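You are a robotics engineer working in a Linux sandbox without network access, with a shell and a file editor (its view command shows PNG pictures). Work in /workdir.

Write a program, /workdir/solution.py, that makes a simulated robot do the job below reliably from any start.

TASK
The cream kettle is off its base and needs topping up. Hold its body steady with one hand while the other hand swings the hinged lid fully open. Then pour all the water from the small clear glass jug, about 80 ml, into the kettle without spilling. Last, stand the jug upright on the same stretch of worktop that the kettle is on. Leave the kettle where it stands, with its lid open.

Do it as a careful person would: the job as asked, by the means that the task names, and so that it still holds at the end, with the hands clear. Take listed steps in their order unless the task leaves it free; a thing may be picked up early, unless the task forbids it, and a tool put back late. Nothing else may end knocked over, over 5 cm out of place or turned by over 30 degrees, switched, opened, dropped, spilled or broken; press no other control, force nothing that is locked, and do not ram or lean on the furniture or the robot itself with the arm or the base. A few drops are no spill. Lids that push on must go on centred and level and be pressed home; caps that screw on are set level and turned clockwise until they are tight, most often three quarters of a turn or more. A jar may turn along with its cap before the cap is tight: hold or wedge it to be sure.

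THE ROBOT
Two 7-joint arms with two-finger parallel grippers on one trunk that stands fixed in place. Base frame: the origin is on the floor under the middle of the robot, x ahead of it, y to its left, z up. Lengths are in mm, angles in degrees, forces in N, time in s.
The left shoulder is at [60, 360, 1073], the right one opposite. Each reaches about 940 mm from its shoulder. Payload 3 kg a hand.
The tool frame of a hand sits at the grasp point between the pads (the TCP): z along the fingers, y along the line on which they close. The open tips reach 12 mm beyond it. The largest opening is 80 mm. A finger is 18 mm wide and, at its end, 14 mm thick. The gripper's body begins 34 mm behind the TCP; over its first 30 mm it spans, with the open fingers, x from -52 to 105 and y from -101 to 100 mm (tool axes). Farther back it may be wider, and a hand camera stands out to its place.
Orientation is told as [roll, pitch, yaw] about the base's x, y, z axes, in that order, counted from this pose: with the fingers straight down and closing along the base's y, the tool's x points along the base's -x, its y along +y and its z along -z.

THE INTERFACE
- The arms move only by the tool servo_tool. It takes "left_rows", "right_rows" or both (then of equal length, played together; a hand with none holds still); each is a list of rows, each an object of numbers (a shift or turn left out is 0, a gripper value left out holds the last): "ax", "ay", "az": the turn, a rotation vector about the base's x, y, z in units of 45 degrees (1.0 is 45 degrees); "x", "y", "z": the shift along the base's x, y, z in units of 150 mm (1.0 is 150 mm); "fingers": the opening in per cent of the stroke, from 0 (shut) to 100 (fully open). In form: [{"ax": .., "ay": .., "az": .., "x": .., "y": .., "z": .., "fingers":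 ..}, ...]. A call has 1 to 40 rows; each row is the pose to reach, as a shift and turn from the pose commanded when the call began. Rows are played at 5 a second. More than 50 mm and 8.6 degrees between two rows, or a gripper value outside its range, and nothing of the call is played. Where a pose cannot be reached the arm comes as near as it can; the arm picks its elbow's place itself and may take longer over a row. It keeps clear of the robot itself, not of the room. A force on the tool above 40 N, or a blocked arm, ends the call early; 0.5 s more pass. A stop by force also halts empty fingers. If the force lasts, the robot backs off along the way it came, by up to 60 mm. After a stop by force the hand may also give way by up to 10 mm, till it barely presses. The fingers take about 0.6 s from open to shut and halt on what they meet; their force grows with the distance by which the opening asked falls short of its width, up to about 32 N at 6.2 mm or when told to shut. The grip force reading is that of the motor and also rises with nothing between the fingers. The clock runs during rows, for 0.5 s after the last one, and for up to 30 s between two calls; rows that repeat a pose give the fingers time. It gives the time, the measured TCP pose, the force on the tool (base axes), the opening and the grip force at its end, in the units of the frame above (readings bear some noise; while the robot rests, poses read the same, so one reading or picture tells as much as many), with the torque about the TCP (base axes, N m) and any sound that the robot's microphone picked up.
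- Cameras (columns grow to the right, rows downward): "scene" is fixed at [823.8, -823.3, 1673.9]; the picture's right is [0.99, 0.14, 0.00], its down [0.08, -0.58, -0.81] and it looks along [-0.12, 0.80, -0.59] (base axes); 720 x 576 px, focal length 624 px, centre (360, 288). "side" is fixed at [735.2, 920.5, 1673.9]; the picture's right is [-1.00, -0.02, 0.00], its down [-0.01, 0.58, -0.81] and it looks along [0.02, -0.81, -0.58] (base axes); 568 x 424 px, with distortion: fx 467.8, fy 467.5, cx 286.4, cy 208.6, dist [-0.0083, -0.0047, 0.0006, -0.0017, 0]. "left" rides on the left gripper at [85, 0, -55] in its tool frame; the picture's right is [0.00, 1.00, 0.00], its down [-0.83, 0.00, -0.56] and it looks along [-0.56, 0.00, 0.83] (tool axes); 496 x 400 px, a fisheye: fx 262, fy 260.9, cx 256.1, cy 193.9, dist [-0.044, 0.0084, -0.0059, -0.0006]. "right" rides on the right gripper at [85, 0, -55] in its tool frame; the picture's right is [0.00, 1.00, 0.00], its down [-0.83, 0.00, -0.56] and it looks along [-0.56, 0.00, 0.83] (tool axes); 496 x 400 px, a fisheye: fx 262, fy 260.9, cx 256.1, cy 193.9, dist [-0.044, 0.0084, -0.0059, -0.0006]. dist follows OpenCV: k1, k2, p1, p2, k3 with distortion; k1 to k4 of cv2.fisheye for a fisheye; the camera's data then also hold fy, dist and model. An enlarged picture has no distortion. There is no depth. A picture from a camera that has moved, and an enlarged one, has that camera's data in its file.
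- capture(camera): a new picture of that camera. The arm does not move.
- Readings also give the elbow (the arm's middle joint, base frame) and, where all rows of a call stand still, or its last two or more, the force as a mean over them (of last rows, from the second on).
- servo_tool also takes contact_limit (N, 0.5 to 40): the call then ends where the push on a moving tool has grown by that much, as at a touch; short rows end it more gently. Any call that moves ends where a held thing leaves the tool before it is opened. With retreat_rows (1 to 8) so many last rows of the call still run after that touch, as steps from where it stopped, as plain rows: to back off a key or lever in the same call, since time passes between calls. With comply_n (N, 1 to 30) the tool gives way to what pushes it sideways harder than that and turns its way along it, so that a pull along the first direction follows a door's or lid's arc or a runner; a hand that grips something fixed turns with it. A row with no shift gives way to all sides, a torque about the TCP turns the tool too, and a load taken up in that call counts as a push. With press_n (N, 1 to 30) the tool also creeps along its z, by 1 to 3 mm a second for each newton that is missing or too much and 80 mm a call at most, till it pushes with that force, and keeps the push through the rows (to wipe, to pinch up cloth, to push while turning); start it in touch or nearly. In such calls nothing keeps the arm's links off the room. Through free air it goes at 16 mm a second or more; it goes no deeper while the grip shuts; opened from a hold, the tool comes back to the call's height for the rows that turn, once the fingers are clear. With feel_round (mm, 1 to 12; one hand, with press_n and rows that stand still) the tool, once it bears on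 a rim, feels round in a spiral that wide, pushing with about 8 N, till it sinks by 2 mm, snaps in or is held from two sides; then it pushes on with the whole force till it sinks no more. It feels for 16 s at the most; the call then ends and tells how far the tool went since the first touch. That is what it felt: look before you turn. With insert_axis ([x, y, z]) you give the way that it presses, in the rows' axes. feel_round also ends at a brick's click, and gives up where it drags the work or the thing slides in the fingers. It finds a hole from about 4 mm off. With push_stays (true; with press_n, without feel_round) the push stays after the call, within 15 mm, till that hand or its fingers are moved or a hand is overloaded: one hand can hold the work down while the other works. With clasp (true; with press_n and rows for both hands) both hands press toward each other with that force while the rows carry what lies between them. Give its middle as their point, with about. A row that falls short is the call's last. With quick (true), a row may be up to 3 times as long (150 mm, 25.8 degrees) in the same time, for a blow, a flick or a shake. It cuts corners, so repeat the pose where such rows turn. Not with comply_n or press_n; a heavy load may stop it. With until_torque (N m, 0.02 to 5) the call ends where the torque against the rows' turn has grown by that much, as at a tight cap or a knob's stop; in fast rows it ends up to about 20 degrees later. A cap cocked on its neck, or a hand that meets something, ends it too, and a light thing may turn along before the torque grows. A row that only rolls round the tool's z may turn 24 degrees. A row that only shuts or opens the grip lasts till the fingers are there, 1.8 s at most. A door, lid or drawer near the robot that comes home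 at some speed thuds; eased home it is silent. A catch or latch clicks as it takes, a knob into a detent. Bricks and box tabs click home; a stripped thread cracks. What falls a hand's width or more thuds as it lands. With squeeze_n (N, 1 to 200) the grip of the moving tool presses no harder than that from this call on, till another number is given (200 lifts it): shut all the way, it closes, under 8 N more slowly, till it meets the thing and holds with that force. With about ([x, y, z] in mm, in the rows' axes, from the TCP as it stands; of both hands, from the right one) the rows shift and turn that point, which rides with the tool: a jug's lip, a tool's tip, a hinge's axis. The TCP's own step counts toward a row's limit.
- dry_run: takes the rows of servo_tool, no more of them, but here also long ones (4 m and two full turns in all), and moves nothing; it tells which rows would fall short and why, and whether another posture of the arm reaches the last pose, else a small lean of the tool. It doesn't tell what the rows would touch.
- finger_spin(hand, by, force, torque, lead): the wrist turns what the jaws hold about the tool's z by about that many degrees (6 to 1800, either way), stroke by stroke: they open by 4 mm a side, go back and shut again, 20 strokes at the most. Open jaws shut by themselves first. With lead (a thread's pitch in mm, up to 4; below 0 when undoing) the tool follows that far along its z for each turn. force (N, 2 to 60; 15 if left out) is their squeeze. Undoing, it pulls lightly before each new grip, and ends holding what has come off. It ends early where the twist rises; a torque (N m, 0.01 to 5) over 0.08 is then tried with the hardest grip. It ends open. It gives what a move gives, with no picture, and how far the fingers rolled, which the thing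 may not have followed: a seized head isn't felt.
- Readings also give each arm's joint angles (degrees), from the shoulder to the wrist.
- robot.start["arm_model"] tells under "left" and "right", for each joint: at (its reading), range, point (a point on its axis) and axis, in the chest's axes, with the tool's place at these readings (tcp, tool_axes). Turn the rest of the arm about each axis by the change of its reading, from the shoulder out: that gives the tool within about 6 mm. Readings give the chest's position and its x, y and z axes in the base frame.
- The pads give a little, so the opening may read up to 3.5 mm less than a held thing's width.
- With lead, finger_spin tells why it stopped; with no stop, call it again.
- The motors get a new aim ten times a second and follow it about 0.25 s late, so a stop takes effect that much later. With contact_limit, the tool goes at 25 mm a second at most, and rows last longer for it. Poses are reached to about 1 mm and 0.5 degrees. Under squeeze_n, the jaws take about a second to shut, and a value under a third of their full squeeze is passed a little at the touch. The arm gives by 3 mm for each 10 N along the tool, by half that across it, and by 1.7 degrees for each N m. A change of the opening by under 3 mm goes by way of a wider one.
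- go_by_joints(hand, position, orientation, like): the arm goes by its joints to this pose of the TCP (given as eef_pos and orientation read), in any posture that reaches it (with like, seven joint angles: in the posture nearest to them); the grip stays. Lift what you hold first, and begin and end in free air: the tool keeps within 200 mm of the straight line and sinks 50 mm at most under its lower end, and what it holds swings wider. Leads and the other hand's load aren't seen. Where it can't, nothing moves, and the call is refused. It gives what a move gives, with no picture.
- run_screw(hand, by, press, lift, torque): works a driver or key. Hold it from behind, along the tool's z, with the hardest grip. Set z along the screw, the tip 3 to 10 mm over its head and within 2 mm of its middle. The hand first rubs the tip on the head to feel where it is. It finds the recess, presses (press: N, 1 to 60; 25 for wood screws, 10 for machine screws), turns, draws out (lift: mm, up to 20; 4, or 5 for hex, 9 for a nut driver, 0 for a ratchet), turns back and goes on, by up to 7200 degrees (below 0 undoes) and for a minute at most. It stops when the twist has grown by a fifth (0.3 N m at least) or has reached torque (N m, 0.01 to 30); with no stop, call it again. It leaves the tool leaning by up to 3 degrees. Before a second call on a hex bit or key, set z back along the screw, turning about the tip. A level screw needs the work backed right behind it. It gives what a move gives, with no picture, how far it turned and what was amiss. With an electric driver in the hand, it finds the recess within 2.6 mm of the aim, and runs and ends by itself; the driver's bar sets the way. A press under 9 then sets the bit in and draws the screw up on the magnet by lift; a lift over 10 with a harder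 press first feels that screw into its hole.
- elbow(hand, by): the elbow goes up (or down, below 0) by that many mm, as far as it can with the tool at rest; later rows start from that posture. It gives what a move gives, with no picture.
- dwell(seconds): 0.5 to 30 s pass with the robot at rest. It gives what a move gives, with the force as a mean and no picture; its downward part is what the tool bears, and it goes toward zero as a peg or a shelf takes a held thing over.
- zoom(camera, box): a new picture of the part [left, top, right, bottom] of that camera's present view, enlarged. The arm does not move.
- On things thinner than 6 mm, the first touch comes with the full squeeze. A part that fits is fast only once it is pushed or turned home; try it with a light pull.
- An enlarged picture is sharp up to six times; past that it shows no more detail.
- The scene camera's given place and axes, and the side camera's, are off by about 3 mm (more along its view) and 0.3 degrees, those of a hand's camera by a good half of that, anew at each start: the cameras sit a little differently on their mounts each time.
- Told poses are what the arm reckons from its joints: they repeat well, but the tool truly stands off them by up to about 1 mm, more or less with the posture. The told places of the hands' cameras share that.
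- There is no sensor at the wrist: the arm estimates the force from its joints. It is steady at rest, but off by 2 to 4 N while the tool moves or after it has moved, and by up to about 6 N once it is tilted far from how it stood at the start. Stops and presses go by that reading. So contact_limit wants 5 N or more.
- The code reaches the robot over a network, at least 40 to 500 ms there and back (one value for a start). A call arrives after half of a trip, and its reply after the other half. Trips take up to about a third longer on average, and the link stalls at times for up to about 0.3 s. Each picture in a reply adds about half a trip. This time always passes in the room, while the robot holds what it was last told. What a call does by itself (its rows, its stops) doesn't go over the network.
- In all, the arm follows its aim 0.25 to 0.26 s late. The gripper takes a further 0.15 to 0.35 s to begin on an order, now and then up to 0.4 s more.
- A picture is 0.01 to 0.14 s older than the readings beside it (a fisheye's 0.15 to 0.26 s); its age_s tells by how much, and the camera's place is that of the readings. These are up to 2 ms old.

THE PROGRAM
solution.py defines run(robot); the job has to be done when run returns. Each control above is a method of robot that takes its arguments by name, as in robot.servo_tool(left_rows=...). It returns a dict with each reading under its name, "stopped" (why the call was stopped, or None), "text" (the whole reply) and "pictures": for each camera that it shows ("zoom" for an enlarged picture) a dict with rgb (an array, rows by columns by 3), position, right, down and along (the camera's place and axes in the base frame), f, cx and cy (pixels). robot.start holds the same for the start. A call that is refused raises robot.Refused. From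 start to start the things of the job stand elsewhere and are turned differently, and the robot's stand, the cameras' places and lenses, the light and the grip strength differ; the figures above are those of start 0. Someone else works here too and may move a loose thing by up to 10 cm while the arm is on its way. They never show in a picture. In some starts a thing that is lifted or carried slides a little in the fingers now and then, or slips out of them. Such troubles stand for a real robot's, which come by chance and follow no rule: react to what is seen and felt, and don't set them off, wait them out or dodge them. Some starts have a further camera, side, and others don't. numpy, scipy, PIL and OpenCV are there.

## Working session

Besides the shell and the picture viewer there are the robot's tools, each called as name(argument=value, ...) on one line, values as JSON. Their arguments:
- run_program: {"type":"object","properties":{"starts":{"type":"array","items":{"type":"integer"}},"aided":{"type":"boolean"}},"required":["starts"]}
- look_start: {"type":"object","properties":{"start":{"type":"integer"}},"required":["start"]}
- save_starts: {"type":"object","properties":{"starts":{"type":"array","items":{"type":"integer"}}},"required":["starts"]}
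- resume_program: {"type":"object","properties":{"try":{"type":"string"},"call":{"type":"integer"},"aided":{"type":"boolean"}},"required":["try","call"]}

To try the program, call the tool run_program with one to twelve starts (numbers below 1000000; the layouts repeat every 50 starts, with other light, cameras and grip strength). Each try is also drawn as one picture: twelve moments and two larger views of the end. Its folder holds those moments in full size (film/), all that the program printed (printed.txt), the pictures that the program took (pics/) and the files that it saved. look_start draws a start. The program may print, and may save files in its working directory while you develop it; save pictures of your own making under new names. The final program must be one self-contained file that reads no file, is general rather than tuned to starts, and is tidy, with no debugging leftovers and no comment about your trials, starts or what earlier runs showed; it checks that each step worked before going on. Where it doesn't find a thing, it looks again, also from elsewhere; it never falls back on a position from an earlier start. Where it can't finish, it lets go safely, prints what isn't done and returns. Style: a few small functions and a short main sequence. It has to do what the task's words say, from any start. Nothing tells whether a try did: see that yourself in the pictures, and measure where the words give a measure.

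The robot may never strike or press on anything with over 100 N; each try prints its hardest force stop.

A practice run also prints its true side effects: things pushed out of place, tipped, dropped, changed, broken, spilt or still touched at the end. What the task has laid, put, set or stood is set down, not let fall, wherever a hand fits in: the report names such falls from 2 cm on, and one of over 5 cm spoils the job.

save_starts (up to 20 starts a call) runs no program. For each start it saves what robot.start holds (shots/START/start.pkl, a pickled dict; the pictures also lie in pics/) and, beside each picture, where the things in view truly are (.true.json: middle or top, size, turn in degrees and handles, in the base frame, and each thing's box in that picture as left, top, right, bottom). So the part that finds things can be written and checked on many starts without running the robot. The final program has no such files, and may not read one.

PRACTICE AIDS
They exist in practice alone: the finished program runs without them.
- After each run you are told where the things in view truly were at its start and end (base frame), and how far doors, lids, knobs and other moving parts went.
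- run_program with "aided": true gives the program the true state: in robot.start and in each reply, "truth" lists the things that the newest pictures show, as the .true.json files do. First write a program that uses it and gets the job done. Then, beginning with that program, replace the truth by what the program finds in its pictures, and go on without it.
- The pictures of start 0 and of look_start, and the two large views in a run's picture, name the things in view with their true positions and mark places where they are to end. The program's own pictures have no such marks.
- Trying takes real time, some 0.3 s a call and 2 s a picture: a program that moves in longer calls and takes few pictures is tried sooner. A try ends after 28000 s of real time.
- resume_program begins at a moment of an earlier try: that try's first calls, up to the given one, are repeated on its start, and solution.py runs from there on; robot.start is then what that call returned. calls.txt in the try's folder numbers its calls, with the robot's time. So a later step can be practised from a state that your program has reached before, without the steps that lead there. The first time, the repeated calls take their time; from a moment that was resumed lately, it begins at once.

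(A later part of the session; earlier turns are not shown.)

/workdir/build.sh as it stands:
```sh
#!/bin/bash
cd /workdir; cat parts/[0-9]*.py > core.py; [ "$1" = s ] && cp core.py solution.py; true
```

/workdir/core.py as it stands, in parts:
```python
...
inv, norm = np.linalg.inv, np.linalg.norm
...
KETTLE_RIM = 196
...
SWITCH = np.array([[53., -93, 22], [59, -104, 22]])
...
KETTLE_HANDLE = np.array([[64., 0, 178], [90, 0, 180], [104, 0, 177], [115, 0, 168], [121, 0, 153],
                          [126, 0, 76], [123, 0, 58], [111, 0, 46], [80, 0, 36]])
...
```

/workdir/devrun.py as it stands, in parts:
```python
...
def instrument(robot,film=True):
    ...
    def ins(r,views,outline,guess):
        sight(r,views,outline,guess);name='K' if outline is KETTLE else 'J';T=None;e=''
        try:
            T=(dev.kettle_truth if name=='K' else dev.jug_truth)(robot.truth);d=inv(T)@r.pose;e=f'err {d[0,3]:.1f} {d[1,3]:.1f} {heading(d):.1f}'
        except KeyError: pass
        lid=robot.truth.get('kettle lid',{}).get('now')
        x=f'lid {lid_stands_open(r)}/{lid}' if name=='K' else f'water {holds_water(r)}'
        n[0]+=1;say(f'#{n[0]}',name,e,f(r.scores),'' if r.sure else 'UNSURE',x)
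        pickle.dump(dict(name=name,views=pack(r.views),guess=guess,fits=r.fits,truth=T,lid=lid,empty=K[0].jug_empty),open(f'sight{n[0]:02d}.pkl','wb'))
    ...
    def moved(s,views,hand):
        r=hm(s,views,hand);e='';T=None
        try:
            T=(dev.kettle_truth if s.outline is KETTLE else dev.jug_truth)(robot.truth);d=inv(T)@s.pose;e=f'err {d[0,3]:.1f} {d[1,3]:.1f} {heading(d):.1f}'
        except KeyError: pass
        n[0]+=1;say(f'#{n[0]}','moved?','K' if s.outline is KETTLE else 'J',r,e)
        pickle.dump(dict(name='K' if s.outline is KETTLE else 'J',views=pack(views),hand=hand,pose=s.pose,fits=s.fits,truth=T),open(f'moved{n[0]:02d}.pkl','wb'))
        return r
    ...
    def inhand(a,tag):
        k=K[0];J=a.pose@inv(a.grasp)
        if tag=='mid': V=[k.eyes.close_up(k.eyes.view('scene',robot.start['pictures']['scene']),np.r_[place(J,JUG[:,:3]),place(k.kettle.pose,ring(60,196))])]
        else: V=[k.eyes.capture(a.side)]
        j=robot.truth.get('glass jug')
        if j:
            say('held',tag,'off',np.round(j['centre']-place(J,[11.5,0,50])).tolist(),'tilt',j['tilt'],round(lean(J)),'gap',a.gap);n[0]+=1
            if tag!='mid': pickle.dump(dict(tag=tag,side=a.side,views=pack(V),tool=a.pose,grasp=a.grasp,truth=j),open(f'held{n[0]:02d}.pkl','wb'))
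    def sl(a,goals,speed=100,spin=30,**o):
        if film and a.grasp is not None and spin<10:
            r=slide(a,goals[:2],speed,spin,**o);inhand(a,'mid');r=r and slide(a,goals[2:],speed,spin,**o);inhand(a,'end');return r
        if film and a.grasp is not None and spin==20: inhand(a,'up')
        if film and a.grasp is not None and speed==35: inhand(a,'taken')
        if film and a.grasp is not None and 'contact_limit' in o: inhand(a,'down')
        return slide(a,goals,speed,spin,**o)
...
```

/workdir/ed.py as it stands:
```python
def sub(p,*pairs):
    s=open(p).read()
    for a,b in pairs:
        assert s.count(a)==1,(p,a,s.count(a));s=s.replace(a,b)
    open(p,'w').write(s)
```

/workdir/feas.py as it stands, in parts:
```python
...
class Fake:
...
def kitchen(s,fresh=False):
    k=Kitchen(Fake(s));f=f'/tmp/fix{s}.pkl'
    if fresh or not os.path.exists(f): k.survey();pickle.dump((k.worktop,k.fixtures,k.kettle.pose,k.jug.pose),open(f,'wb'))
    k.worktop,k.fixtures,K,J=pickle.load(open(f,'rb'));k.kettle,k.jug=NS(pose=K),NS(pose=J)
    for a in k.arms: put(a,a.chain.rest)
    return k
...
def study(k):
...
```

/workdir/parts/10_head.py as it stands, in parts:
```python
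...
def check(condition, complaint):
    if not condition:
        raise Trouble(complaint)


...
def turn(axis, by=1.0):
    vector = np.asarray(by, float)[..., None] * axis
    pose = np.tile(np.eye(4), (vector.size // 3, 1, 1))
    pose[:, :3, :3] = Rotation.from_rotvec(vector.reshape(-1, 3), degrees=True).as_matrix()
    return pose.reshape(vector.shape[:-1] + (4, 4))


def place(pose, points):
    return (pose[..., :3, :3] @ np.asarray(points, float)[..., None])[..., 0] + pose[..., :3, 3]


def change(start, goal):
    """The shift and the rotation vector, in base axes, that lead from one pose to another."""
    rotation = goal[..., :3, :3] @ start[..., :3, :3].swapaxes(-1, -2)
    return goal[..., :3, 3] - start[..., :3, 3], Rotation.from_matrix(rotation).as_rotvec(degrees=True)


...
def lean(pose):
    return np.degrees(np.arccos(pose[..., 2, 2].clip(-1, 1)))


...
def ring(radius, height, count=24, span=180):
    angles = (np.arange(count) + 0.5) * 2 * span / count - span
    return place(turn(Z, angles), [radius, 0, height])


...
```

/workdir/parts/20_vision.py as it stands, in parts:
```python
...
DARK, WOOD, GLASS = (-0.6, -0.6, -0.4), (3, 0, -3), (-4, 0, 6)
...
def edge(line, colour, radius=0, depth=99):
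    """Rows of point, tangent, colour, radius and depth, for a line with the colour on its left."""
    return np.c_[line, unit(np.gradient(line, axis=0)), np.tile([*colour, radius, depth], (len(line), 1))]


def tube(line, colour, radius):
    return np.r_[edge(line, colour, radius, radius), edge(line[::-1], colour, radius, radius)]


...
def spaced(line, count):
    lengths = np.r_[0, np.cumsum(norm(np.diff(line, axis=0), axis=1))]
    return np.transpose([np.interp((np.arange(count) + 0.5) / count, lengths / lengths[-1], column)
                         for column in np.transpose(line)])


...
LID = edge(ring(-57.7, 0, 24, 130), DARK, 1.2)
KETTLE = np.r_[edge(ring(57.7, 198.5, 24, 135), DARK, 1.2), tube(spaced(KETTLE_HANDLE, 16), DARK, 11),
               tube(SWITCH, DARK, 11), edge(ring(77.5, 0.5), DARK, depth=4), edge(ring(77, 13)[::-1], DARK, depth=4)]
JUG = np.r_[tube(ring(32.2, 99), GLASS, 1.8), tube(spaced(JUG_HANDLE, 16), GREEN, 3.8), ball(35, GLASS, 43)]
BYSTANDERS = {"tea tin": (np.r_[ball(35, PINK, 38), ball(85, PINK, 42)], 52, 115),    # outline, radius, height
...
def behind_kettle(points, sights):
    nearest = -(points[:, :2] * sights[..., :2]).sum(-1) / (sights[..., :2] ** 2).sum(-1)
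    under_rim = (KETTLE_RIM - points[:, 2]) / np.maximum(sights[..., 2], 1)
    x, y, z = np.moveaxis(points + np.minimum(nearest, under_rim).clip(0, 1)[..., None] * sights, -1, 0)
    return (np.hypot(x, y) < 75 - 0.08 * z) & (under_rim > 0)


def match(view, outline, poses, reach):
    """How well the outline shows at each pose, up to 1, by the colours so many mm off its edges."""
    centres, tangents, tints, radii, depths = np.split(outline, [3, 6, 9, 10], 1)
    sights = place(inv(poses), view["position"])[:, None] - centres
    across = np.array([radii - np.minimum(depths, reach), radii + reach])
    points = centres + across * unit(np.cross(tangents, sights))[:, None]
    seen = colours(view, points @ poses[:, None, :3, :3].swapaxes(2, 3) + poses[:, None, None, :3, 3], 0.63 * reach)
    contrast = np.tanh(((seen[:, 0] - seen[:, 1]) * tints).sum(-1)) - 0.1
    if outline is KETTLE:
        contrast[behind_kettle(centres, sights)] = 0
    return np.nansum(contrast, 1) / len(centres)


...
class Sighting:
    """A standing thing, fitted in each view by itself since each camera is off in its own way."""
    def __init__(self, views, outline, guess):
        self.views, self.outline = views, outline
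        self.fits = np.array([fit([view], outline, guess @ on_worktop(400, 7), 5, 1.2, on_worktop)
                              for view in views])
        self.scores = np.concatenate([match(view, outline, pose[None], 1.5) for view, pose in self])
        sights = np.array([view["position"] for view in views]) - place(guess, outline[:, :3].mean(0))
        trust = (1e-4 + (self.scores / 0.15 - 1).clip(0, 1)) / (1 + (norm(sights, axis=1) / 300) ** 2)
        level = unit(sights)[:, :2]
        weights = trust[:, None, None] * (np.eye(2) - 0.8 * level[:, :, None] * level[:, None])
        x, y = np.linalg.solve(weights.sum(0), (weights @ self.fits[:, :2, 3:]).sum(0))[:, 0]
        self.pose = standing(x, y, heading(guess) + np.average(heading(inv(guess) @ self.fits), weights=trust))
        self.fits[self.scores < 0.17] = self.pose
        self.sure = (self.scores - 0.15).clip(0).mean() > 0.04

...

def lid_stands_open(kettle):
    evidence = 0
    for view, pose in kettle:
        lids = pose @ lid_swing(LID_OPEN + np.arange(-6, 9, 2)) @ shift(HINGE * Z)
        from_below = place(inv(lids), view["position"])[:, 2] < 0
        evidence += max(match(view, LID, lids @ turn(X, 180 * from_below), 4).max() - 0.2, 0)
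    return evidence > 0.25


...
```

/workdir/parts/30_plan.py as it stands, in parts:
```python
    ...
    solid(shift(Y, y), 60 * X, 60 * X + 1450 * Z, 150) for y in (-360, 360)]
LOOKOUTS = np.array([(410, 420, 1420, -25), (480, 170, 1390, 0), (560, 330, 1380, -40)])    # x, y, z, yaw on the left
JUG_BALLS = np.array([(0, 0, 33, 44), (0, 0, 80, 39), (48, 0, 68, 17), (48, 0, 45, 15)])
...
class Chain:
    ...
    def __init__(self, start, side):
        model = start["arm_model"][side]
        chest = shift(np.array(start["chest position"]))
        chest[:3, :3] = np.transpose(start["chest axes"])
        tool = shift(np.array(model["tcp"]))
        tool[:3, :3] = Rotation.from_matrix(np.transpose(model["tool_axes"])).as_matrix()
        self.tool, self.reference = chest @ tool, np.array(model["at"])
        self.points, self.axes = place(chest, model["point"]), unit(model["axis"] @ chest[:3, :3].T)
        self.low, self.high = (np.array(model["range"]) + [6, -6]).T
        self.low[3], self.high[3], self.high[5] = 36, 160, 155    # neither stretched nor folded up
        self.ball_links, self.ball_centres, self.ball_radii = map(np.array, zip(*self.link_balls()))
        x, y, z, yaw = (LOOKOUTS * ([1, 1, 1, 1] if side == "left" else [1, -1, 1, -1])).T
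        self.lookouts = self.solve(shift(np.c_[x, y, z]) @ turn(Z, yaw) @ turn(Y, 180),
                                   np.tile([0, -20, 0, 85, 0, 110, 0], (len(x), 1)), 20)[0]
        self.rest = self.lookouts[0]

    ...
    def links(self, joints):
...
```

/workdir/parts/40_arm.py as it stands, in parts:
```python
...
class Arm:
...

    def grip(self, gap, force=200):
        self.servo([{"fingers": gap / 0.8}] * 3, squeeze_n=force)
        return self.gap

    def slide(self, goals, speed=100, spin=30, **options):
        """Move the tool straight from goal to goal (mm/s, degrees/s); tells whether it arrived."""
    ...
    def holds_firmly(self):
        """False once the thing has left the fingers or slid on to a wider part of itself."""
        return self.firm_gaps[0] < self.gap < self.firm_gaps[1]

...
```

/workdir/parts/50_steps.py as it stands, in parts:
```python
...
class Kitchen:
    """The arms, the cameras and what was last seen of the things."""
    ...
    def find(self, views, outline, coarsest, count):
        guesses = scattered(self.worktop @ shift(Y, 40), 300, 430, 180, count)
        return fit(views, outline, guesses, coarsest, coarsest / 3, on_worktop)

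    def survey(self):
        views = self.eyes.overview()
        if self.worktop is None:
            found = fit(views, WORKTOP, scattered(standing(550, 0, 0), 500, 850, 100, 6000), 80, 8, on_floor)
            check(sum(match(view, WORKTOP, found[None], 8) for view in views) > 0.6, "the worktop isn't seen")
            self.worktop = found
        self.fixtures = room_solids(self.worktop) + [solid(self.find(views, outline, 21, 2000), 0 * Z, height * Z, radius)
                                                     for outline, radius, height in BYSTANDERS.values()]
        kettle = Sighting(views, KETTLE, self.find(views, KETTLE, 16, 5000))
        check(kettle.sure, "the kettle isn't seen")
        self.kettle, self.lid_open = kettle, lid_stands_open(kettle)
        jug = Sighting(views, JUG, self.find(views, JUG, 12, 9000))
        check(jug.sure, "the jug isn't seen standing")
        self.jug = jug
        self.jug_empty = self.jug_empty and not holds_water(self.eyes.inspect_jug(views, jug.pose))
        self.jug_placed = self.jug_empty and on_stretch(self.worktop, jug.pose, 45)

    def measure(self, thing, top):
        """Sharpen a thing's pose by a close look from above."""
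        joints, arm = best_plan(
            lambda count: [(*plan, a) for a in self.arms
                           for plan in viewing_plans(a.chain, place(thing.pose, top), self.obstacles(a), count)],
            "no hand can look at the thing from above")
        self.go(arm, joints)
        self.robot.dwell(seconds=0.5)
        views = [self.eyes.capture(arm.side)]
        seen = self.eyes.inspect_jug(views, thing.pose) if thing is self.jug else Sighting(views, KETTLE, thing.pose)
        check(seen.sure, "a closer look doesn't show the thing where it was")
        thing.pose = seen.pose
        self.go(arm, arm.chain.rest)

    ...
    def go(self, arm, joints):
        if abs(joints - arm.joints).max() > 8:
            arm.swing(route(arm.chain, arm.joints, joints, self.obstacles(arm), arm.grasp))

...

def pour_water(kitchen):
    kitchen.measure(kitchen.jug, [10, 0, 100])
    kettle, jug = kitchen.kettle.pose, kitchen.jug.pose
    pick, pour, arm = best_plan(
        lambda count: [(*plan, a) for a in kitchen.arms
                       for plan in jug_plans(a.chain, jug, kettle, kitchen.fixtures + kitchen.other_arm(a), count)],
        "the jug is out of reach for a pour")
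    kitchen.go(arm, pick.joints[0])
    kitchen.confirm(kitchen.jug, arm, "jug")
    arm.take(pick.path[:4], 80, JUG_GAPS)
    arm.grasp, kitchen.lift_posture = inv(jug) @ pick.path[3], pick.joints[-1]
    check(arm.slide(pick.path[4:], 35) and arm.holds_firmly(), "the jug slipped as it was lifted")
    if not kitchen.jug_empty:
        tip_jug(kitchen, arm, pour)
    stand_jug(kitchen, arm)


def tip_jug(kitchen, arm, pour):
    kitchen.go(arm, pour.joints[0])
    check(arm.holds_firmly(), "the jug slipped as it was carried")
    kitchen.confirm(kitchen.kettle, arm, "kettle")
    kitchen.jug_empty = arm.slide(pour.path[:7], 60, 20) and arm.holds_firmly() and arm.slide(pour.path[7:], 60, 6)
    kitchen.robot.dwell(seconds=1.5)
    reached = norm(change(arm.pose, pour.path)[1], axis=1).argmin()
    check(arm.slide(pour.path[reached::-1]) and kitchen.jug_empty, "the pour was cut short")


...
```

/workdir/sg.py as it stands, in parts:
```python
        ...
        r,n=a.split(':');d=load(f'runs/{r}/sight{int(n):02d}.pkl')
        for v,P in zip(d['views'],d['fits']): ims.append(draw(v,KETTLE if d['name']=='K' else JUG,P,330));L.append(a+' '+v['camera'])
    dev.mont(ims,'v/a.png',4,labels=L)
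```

```bash
cd /workdir && for n in $(seq 0 29); do ls shots/$n/pics | grep -c side.png; done | tr -d '\n'; echo; python - <<'E'
from ed import sub
sub('parts/20_vision.py',
('''KETTLE = np.r_[edge(ring(57.7, 198.5, 24, 135), DARK, 1.2), tube(spaced(KETTLE_HANDLE, 16), DARK, 11),
               tube(SWITCH, DARK, 11), edge(ring(77.5, 0.5), DARK, depth=4), edge(ring(77, 13)[::-1], DARK, depth=4)]
''','''KETTLE_BODY = np.r_[tube(spaced(KETTLE_HANDLE, 16), DARK, 11), tube(SWITCH, DARK, 11),
                    edge(ring(77.5, 0.5), DARK, depth=4), edge(ring(77, 13)[::-1], DARK, depth=4)]
SHUT_KETTLE = np.r_[KETTLE_BODY, edge(ring(57.7, 198.5, 24, 135), DARK, 1.2)]
OPEN_KETTLE = np.r_[KETTLE_BODY, edge(ring(55, KETTLE_RIM, 24, 135), DARK)]
'''),
('''    if outline is KETTLE:
        contrast[behind_kettle(centres, sights)] = 0
    return np.nansum(contrast, 1) / len(centres)
''','''    opaque = outline is SHUT_KETTLE or outline is OPEN_KETTLE
    visible = ~behind_kettle(centres, sights) if opaque else np.ones(contrast.shape, bool)
    return np.nansum(contrast * visible, 1) / visible.sum(1).mean()
'''),
("self.sure = (self.scores - 0.15).clip(0).mean() > 0.04","self.sure = self.scores.max() > 0.28"),
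('''def lid_stands_open(kettle):
    evidence = 0
''','''def raised_lid_score(kettle):
    """How well a fully open lid shows above the kettle, averaged over the views."""
    scores = []
'''),
('''        evidence += max(match(view, LID, lids @ turn(X, 180 * from_below), 4).max() - 0.2, 0)
    return evidence > 0.25
''','''        scores.append(match(view, LID, lids @ turn(X, 180 * from_below), 4).max())
    return np.mean(scores)
'''))
sub('parts/30_plan.py',("turn(Z, yaw) @ turn(Y, 180),","turn(Z, yaw) @ turn(Y, 162),"),
("[(410, 420, 1420, -25), (480, 170, 1390, 0), (560, 330, 1380, -40)]","[(470, 395, 1430, -25), (530, 170, 1400, 0), (610, 290, 1390, -40)]"))
sub('parts/40_arm.py',('''    def grip(self''','''    def pause(self, seconds):
        self.readings.update(self.robot.dwell(seconds=seconds))

    def grip(self'''))
sub('parts/50_steps.py',
("        kettle = Sighting(views, KETTLE, self.find(views, KETTLE, 16, 5000))\n","        outline = OPEN_KETTLE if self.lid_open else SHUT_KETTLE\n        kettle = Sighting(views, outline, self.find(views, outline, 16, 5000))\n"),
("kettle, lid_stands_open(kettle)","kettle, raised_lid_score(kettle) > (0.14 if self.lid_open else 0.24)"),
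("self.robot.dwell(seconds=0.5)","arm.pause(0.5)"),("Sighting(views, KETTLE, thing.pose)","Sighting(views, thing.outline, thing.pose)"),
("def pour_water(kitchen):\n","def pour_water(kitchen):\n    kitchen.measure(kitchen.kettle, [40, 0, 200])\n"),
('''    kitchen.jug_empty = arm.slide(pour.path[:7], 60, 20) and arm.holds_firmly() and arm.slide(pour.path[7:], 60, 6)
    kitchen.robot.dwell(seconds=1.5)
    reached = norm(change(arm.pose, pour.path)[1], axis=1).argmin()
    check(arm.slide(pour.path[reached::-1]) and kitchen.jug_empty, "the pour was cut short")
''','''    try:
        check(arm.slide(pour.path[:7], 60, 20), "the jug couldn't be tipped")
        for pose in pour.path[7:]:
            check(arm.holds_firmly() and arm.slide(pose, 60, 10), "the pour was cut short")
        kitchen.jug_empty = True
    finally:
        arm.pause(1)
        reached = norm(change(arm.pose, pour.path)[1], axis=1).argmin()
        arm.slide(pour.path[reached::-1])
'''))
s=open('devrun.py').read()
s=s.replace("s.outline is KETTLE","s.outline is not JUG").replace("outline is KETTLE","outline is not JUG").replace("{lid_stands_open(r)}","{raised_lid_score(r):.2f}")
a=s.index("        if film and a.grasp is not None and spin<10");b=s.index("        if film and a.grasp is not None and spin==20")
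s=s[:a]+'''        if film and a.grasp is not None and spin==10:
            r=slide(a,goals,speed,spin,**o);t=lean(goals@inv(a.grasp))
            if 90<t<96: inhand(a,'mid')
            if t>120: inhand(a,'end')
            return r
'''+s[b:]
s=s.replace("        if film and a.grasp is not None and spin==20: inhand(a,'up')\n","").replace("        if film and a.grasp is not None and speed==35: inhand(a,'taken')\n","")
open('devrun.py','w').write(s)
s=open('sg.py').read()
s=s.replace("outline is KETTLE","outline is not JUG").replace("KETTLE if d['name']=='K'","SHUT_KETTLE if d['name']=='K'")
open('sg.py','w').write(s)
E
./build.sh; cp devrun.py solution.py; python - <<'E'
from feas import *
np.set_printoptions(suppress=True,precision=0)
k=kitchen(0)
for a in k.arms: print(a.chain.lookouts,a.chain.pose(a.chain.lookouts)[:,:3,3])
for s in range(30):
    k=Kitchen(Fake(s));print(s,[go(k,a,a.chain.lookouts[i]) for i in (0,1,2,0) for a in k.arms],end=' ') if s%3==0 else 0
E
grep -h "#3 J" runs/023*/log.txt | cut -c1-90; python sg.py 023_start62:1 023_start62:6
```

```text
111111111111111111111111111111
[[  4. -26.  -9.  95.   5.  95. -29.]
 [  4. -13.  17.  89.  -3.  87.  21.]
 [  7.  -3.  -4.  80.  10.  89. -35.]] [[ 470.  395. 1430.]
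 [ 530.  170. 1400.]
 [ 610.  290. 1390.]]
[[  4. -26.  -9.  95.   5.  95. -29.]
 [  4. -13.  17.  89.  -3.  87.  21.]
 [  7.  -3.  -4.  80.  10.  89. -35.]] [[ 470. -395. 1430.]
 [ 530. -170. 1400.]
 [ 610. -290. 1390.]]
0 ['-', '-', '-', '-', '-', '-', '-', '-'] 3 ['-', '-', '-', '-', '-', '-', '-', '-'] 6 ['-', '-', '-', '-', '-', '-', '-', '-'] 9 ['-', '-', '-', '-', '-', '-', '-', '-'] 12 ['-', '-', '-', '-', '-', '-', '-', '-'] 15 ['-', '-', '-', '-', '-', '-', '-', '-'] 18 ['-', '-', '-', '-', '-', '-', '-', '-'] 21 ['-', '-', '-', '-', '-', '-', '-', '-'] 24 ['-', '-', '-', '-', '-', '-', '-', '-'] 27 ['-', '-', '-', '-', '-', '-', '-', '-'] 10 133s #3 J err 0.2 1.7 0.3 [0.69, 0.76, 0.71, 0.62]  water True
10 104s #3 J err 0.5 -0.1 0.3 [0.32, 0.59, 0.73, 0.56]  water True
10 133s #3 J err 0.7 0.8 -0.8 [0.74]  water True
10 120s #3 J err 0.1 -0.9 0.3 [0.73, 0.72, 0.58, 0.73]  water True
10 136s #3 J err -0.4 -0.4 -0.2 [0.59, 0.68, 0.75, 0.65]  water True
10 125s #3 J err 0.7 -2.9 0.1 [0.51, 0.7, 0.69, 0.75]  water True
10 104s #3 J err 0.6 0.5 -0.8 [0.52, 0.65, 0.72, 0.52]  water True
10 93s #3 J err 0.2 1.2 -0.3 [0.72, 0.49, 0.75, 0.58]  water True
10 139s #3 J err 0.4 1.3 0.4 [0.74, -0.04, 0.77, 0.68]  water True
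10 99s #3 J err 1.3 -1.4 -0.1 [0.67, -0.01, 0.63, 0.69]  water True
10 125s #3 J err 0.1 0.3 -0.6 [0.74, -0.04, 0.62, 0.68]  water True
11 111s #3 J err -2.1 1.2 0.3 [0.73, 0.18, 0.76, 0.75]  water True
```

View /workdir/v/a.png

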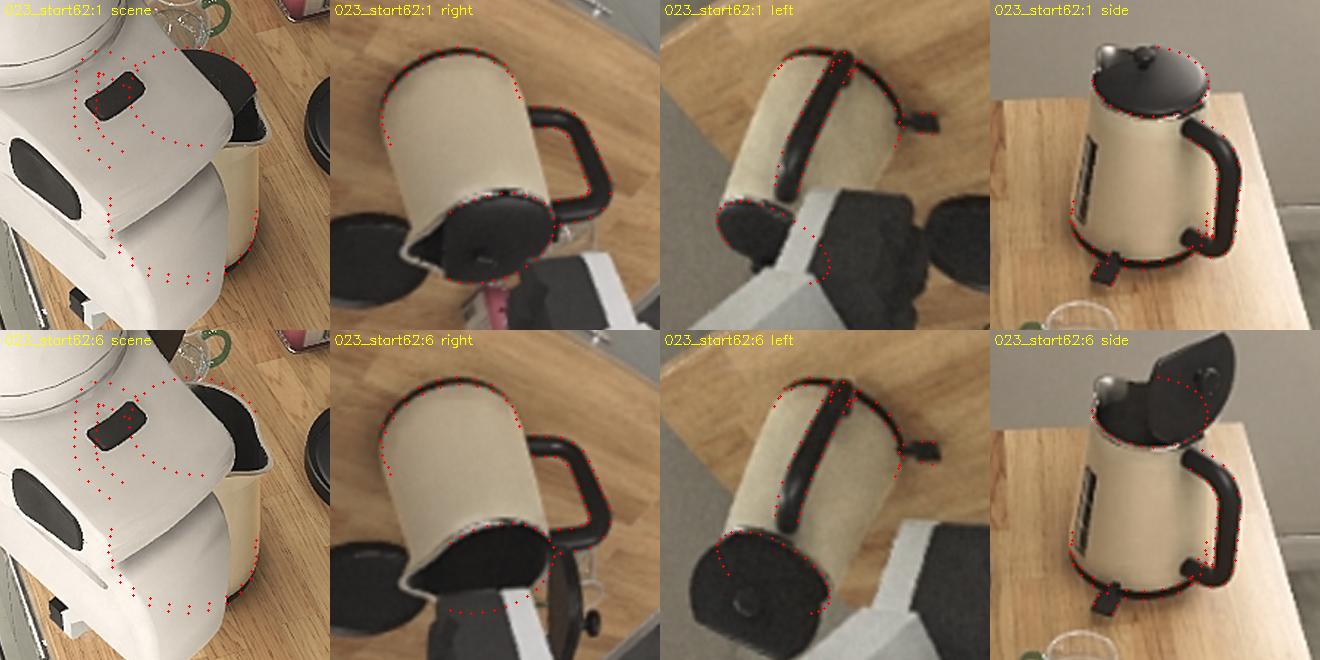

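```bash
cd /workdir && python - <<'E'
from ed import sub
sub('parts/30_plan.py',("(470, 395, 1430, -25)","(420, 390, 1430, -25)"))
E
./build.sh; cp devrun.py solution.py; python - <<'E'
from feas import *
np.set_printoptions(suppress=True,precision=0)
k=kitchen(0)
for a in k.arms: print(a.chain.lookouts[0],a.chain.pose(a.chain.lookouts)[0,:3,3],place(a.chain.links(a.chain.rest)[2],a.chain.points[3]))
print(study(k))
E
```

```text
[  4. -33.  -8. 101.   4.  96. -28.] [ 420.  390. 1430.] [ -45.  378. 1382.]
[  4. -33.  -8. 101.   4.  96. -28.] [ 420. -390. 1430.] [ -45. -378. 1382.]
 Vl 1 dq113 - - lH 2.9+3.7 4:1.0 - - 4:1.0 10s | Vl 1 dq106 - - l 3.2+6.6 a38 az-158 cam- h109 to-44 dq28 - - L0.9 - - 6s
```

run_program(starts=[53,55,57,62,65,66,67,68], aided=true)

```text
start 53: the program ran to its end; ended at 194 s after 78 calls; force stops 0; side effects: none; picture: runs/024_start53/film.png
truly, at the start (base frame, mm): kettle middle [622.0, -73.0, 1008.0], turned 84.0 degrees; kettle lid middle [619.0, -101.0, 1109.0], turned to -0.0 degrees (shut 0.0, open 82.0); glass jug middle [656.0, 210.0, 960.0], turned -91.0 degrees; right sink unit worktop top [838.0, 27.0, 910.0], turned -90.0 degrees
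truly, at the end (base frame, mm): kettle middle [622.0, -72.0, 1008.0], turned 84.0 degrees; kettle lid middle [624.0, -51.0, 1166.0], turned to 81.9 degrees (shut 0.0, open 82.0); glass jug middle [656.0, 210.0, 960.0], turned -91.0 degrees; right sink unit worktop top [838.0, 27.0, 910.0], turned -90.0 degrees
truly, parts that move: kettle lid turns from 0 (shut) to 82 (open) degrees: -0 at the start, -0 to 81.9 on the way, 81.9 at the end; kettle switch turns from 0 (shut) to 14 (open) degrees: -0 at the start, -0 to -0 on the way, 0 at the end; sink unit cupboard drawer slides from 0 (shut) to 475 (open) mm: 0 at the start, 0 to 0 on the way, 0 at the end
Setback: a closer look doesn't show the thing where it was.
Setback: a closer look doesn't show the thing where it was.
Setback: a closer look doesn't show the thing where it was.
Setback: a closer look doesn't show the thing where it was.
Not done: pouring the water, standing the jug down.

start 55: the program ran to its end; ended at 186 s after 81 calls; force stops 0; side effects: none; picture: runs/024_start55/film.png
truly, at the start (base frame, mm): kettle middle [593.0, -164.0, 1008.0], turned -47.0 degrees; kettle lid middle [575.0, -143.0, 1109.0], turned to -0.0 degrees (shut 0.0, open 82.0); glass jug middle [705.0, 55.0, 960.0], turned -34.0 degrees; right sink unit worktop top [788.0, -22.0, 910.0], turned -90.0 degrees
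truly, at the end (base frame, mm): kettle middle [593.0, -164.0, 1008.0], turned -47.0 degrees; kettle lid middle [608.0, -180.0, 1166.0], turned to 81.8 degrees (shut 0.0, open 82.0); glass jug middle [705.0, 55.0, 960.0], turned -34.0 degrees; right sink unit worktop top [788.0, -22.0, 910.0], turned -90.0 degrees
truly, parts that move: kettle lid turns from 0 (shut) to 82 (open) degrees: -0 at the start, -0 to 82 on the way, 81.8 at the end; kettle switch turns from 0 (shut) to 14 (open) degrees: -0 at the start, -0 to -0 on the way, 0 at the end; sink unit cupboard drawer slides from 0 (shut) to 475 (open) mm: 0 at the start, 0 to 0 on the way, 0 at the end
Setback: a closer look doesn't show the thing where it was.
Setback: a closer look doesn't show the thing where it was.
Setback: a closer look doesn't show the thing where it was.
Setback: a closer look doesn't show the thing where it was.
Not done: pouring the water, standing the jug down.

start 57: the program ran to its end; ended at 411 s after 179 calls; force stops 0; side effects: none; picture: runs/024_start57/film.png
truly, at the start (base frame, mm): kettle middle [688.0, -158.0, 1008.0], turned 106.0 degrees; kettle lid middle [695.0, -185.0, 1109.0], turned to -0.0 degrees (shut 0.0, open 82.0); glass jug middle [622.0, 287.0, 960.0], turned -121.0 degrees; right sink unit worktop top [788.0, 78.0, 910.0], turned -90.0 degrees
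truly, at the end (base frame, mm): kettle middle [688.0, -158.0, 1008.0], turned 105.0 degrees; kettle lid middle [682.0, -137.0, 1166.0], turned to 81.9 degrees (shut 0.0, open 82.0); glass jug middle [618.0, 266.0, 960.0], turned -119.0 degrees; right sink unit worktop top [788.0, 78.0, 910.0], turned -90.0 degrees
truly, parts that move: kettle lid turns from 0 (shut) to 82 (open) degrees: -0 at the start, -0 to 81.9 on the way, 81.9 at the end; kettle switch turns from 0 (shut) to 14 (open) degrees: -0 at the start, -0 to -0 on the way, 0 at the end; sink unit cupboard drawer slides from 0 (shut) to 475 (open) mm: 0 at the start, 0 to 0 on the way, 0 at the end
Setback: the kettle isn't where it was.
Setback: a closer look doesn't show the thing where it was.
Setback: the kettle isn't where it was.
Setback: the kettle isn't where it was.
Not done: pouring the water, standing the jug down.

start 62: the program ran to its end; ended at 348 s after 146 calls; force stops 0; side effects: none; picture: runs/024_start62/film.png
truly, at the start (base frame, mm): kettle middle [620.0, -91.0, 1008.0], turned 124.0 degrees; kettle lid middle [636.0, -114.0, 1109.0], turned to -0.0 degrees (shut 0.0, open 82.0); glass jug middle [735.0, 121.0, 960.0], turned -26.0 degrees; right sink unit worktop top [788.0, 27.0, 910.0], turned -90.0 degrees
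truly, at the end (base frame, mm): kettle middle [622.0, -91.0, 1008.0], turned 125.0 degrees; kettle lid middle [609.0, -73.0, 1166.0], turned to 81.8 degrees (shut 0.0, open 82.0); glass jug middle [718.0, 160.0, 960.0], turned -71.0 degrees; right sink unit worktop top [788.0, 27.0, 910.0], turned -90.0 degrees
truly, parts that move: kettle lid turns from 0 (shut) to 82 (open) degrees: -0 at the start, -0 to 81.9 on the way, 81.8 at the end; kettle switch turns from 0 (shut) to 14 (open) degrees: -0 at the start, -0 to -0 on the way, 0 at the end; sink unit cupboard drawer slides from 0 (shut) to 475 (open) mm: 0 at the start, 0 to 0 on the way, 0 at the end
Setback: the kettle isn't where it was.
Done.

start 65: the program ran to its end; ended at 553 s after 236 calls; force stops 0; side effects: none; picture: runs/024_start65/film.png
truly, at the start (base frame, mm): kettle middle [661.0, -42.0, 1008.0], turned 47.0 degrees; kettle lid middle [642.0, -62.0, 1109.0], turned to -0.0 degrees (shut 0.0, open 82.0); glass jug middle [678.0, 382.0, 960.0], turned 7.0 degrees; right sink unit worktop top [788.0, 27.0, 910.0], turned -90.0 degrees
truly, at the end (base frame, mm): kettle middle [661.0, -42.0, 1008.0], turned 47.0 degrees; kettle lid middle [675.0, -25.0, 1166.0], turned to 81.8 degrees (shut 0.0, open 82.0); glass jug middle [647.0, 293.0, 960.0], turned 27.0 degrees; right sink unit worktop top [788.0, 27.0, 910.0], turned -90.0 degrees
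truly, parts that move: kettle lid turns from 0 (shut) to 82 (open) degrees: -0 at the start, -0 to 81.8 on the way, 81.8 at the end; kettle switch turns from 0 (shut) to 14 (open) degrees: -0 at the start, -0 to -0 on the way, 0 at the end; sink unit cupboard drawer slides from 0 (shut) to 475 (open) mm: 0 at the start, 0 to 0 on the way, 0 at the end; tap lever turns from 0 (shut) to 40 (open) degrees: 0 at the start, 0 to 0 on the way, 0 at the end; tap spout turns from 0 (shut) to 60 (open) degrees: 0 at the start, 0 to 0 on the way, 0 at the end
Setback: the kettle isn't where it was.
Setback: the kettle isn't where it was.
Setback: the kettle isn't where it was.
Done.

start 66: the program ran to its end; ended at 200 s after 78 calls; force stops 0; side effects: none; picture: runs/024_start66/film.png
truly, at the start (base frame, mm): kettle middle [632.0, -228.0, 1008.0], turned -100.0 degrees; kettle lid middle [637.0, -200.0, 1109.0], turned to -0.0 degrees (shut 0.0, open 82.0); glass jug middle [821.0, 190.0, 960.0], turned -12.0 degrees; right sink unit worktop top [838.0, 27.0, 910.0], turned -90.0 degrees; kettle switch middle [532.0, -235.0, 932.0], turned to -0.0 degrees (shut 0.0, open 14.0)
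truly, at the end (base frame, mm): kettle middle [632.0, -228.0, 1008.0], turned -100.0 degrees; kettle lid middle [629.0, -249.0, 1166.0], turned to 81.8 degrees (shut 0.0, open 82.0); glass jug middle [821.0, 190.0, 960.0], turned -12.0 degrees; right sink unit worktop top [838.0, 27.0, 910.0], turned -90.0 degrees
truly, parts that move: kettle lid turns from 0 (shut) to 82 (open) degrees: -0 at the start, -0 to 81.8 on the way, 81.8 at the end; kettle switch turns from 0 (shut) to 14 (open) degrees: -0 at the start, -0 to -0 on the way, 0 at the end; sink unit cupboard drawer slides from 0 (shut) to 475 (open) mm: 0 at the start, 0 to 0 on the way, 0 at the end
Setback: a closer look doesn't show the thing where it was.
Setback: a closer look doesn't show the thing where it was.
Setback: a closer look doesn't show the thing where it was.
Setback: a closer look doesn't show the thing where it was.
Not done: pouring the water, standing the jug down.

start 67: the program ran to its end; ended at 326 s after 118 calls; force stops 0; side effects: none; picture: runs/024_start67/film.png
truly, at the start (base frame, mm): kettle middle [609.0, 40.0, 1008.0], turned 161.0 degrees; kettle lid middle [636.0, 31.0, 1109.0], turned to -0.0 degrees (shut 0.0, open 82.0); glass jug middle [534.0, 243.0, 960.0], turned 7.0 degrees; right sink unit worktop top [788.0, -22.0, 910.0], turned -90.0 degrees
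truly, at the end (base frame, mm): kettle middle [609.0, 42.0, 1008.0], turned 161.0 degrees; kettle lid middle [589.0, 49.0, 1166.0], turned to 81.9 degrees (shut 0.0, open 82.0); glass jug middle [568.0, 270.0, 960.0], turned 4.0 degrees; right sink unit worktop top [788.0, -22.0, 910.0], turned -90.0 degrees
truly, parts that move: kettle lid turns from 0 (shut) to 82 (open) degrees: -0 at the start, -0 to 82 on the way, 81.9 at the end; kettle switch turns from 0 (shut) to 14 (open) degrees: -0 at the start, -0 to -0 on the way, 0 at the end; sink unit cupboard drawer slides from 0 (shut) to 475 (open) mm: 0 at the start, 0 to 0 on the way, 0 at the end
Setback: a closer look doesn't show the thing where it was.
Setback: the kettle isn't where it was.
Setback: a closer look doesn't show the thing where it was.
Setback: a closer look doesn't show the thing where it was.
Not done: pouring the water, standing the jug down.

start 68: the program ran to its end; ended at 220 s after 80 calls; force stops 0; side effects: none; picture: runs/024_start68/film.png
truly, at the start (base frame, mm): kettle middle [658.0, -8.0, 1008.0], turned -153.0 degrees; kettle lid middle [683.0, 4.0, 1109.0], turned to -0.0 degrees (shut 0.0, open 82.0); glass jug middle [559.0, 299.0, 960.0], turned 100.0 degrees; right sink unit worktop top [788.0, -22.0, 910.0], turned -90.0 degrees
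truly, at the end (base frame, mm): kettle middle [657.0, -7.0, 1008.0], turned -153.0 degrees; kettle lid middle [638.0, -17.0, 1166.0], turned to 81.9 degrees (shut 0.0, open 82.0); glass jug middle [559.0, 299.0, 960.0], turned 100.0 degrees; right sink unit worktop top [788.0, -22.0, 910.0], turned -90.0 degrees
truly, parts that move: kettle lid turns from 0 (shut) to 82 (open) degrees: -0 at the start, -0 to 81.9 on the way, 81.9 at the end; kettle switch turns from 0 (shut) to 14 (open) degrees: -0 at the start, -0 to -0 on the way, 0 at the end; sink unit cupboard drawer slides from 0 (shut) to 475 (open) mm: 0 at the start, 0 to 0 on the way, 0 at the end
Setback: a closer look doesn't show the thing where it was.
Setback: a closer look doesn't show the thing where it was.
Setback: a closer look doesn't show the thing where it was.
Setback: a closer look doesn't show the thing where it was.
Not done: pouring the water, standing the jug down.
```

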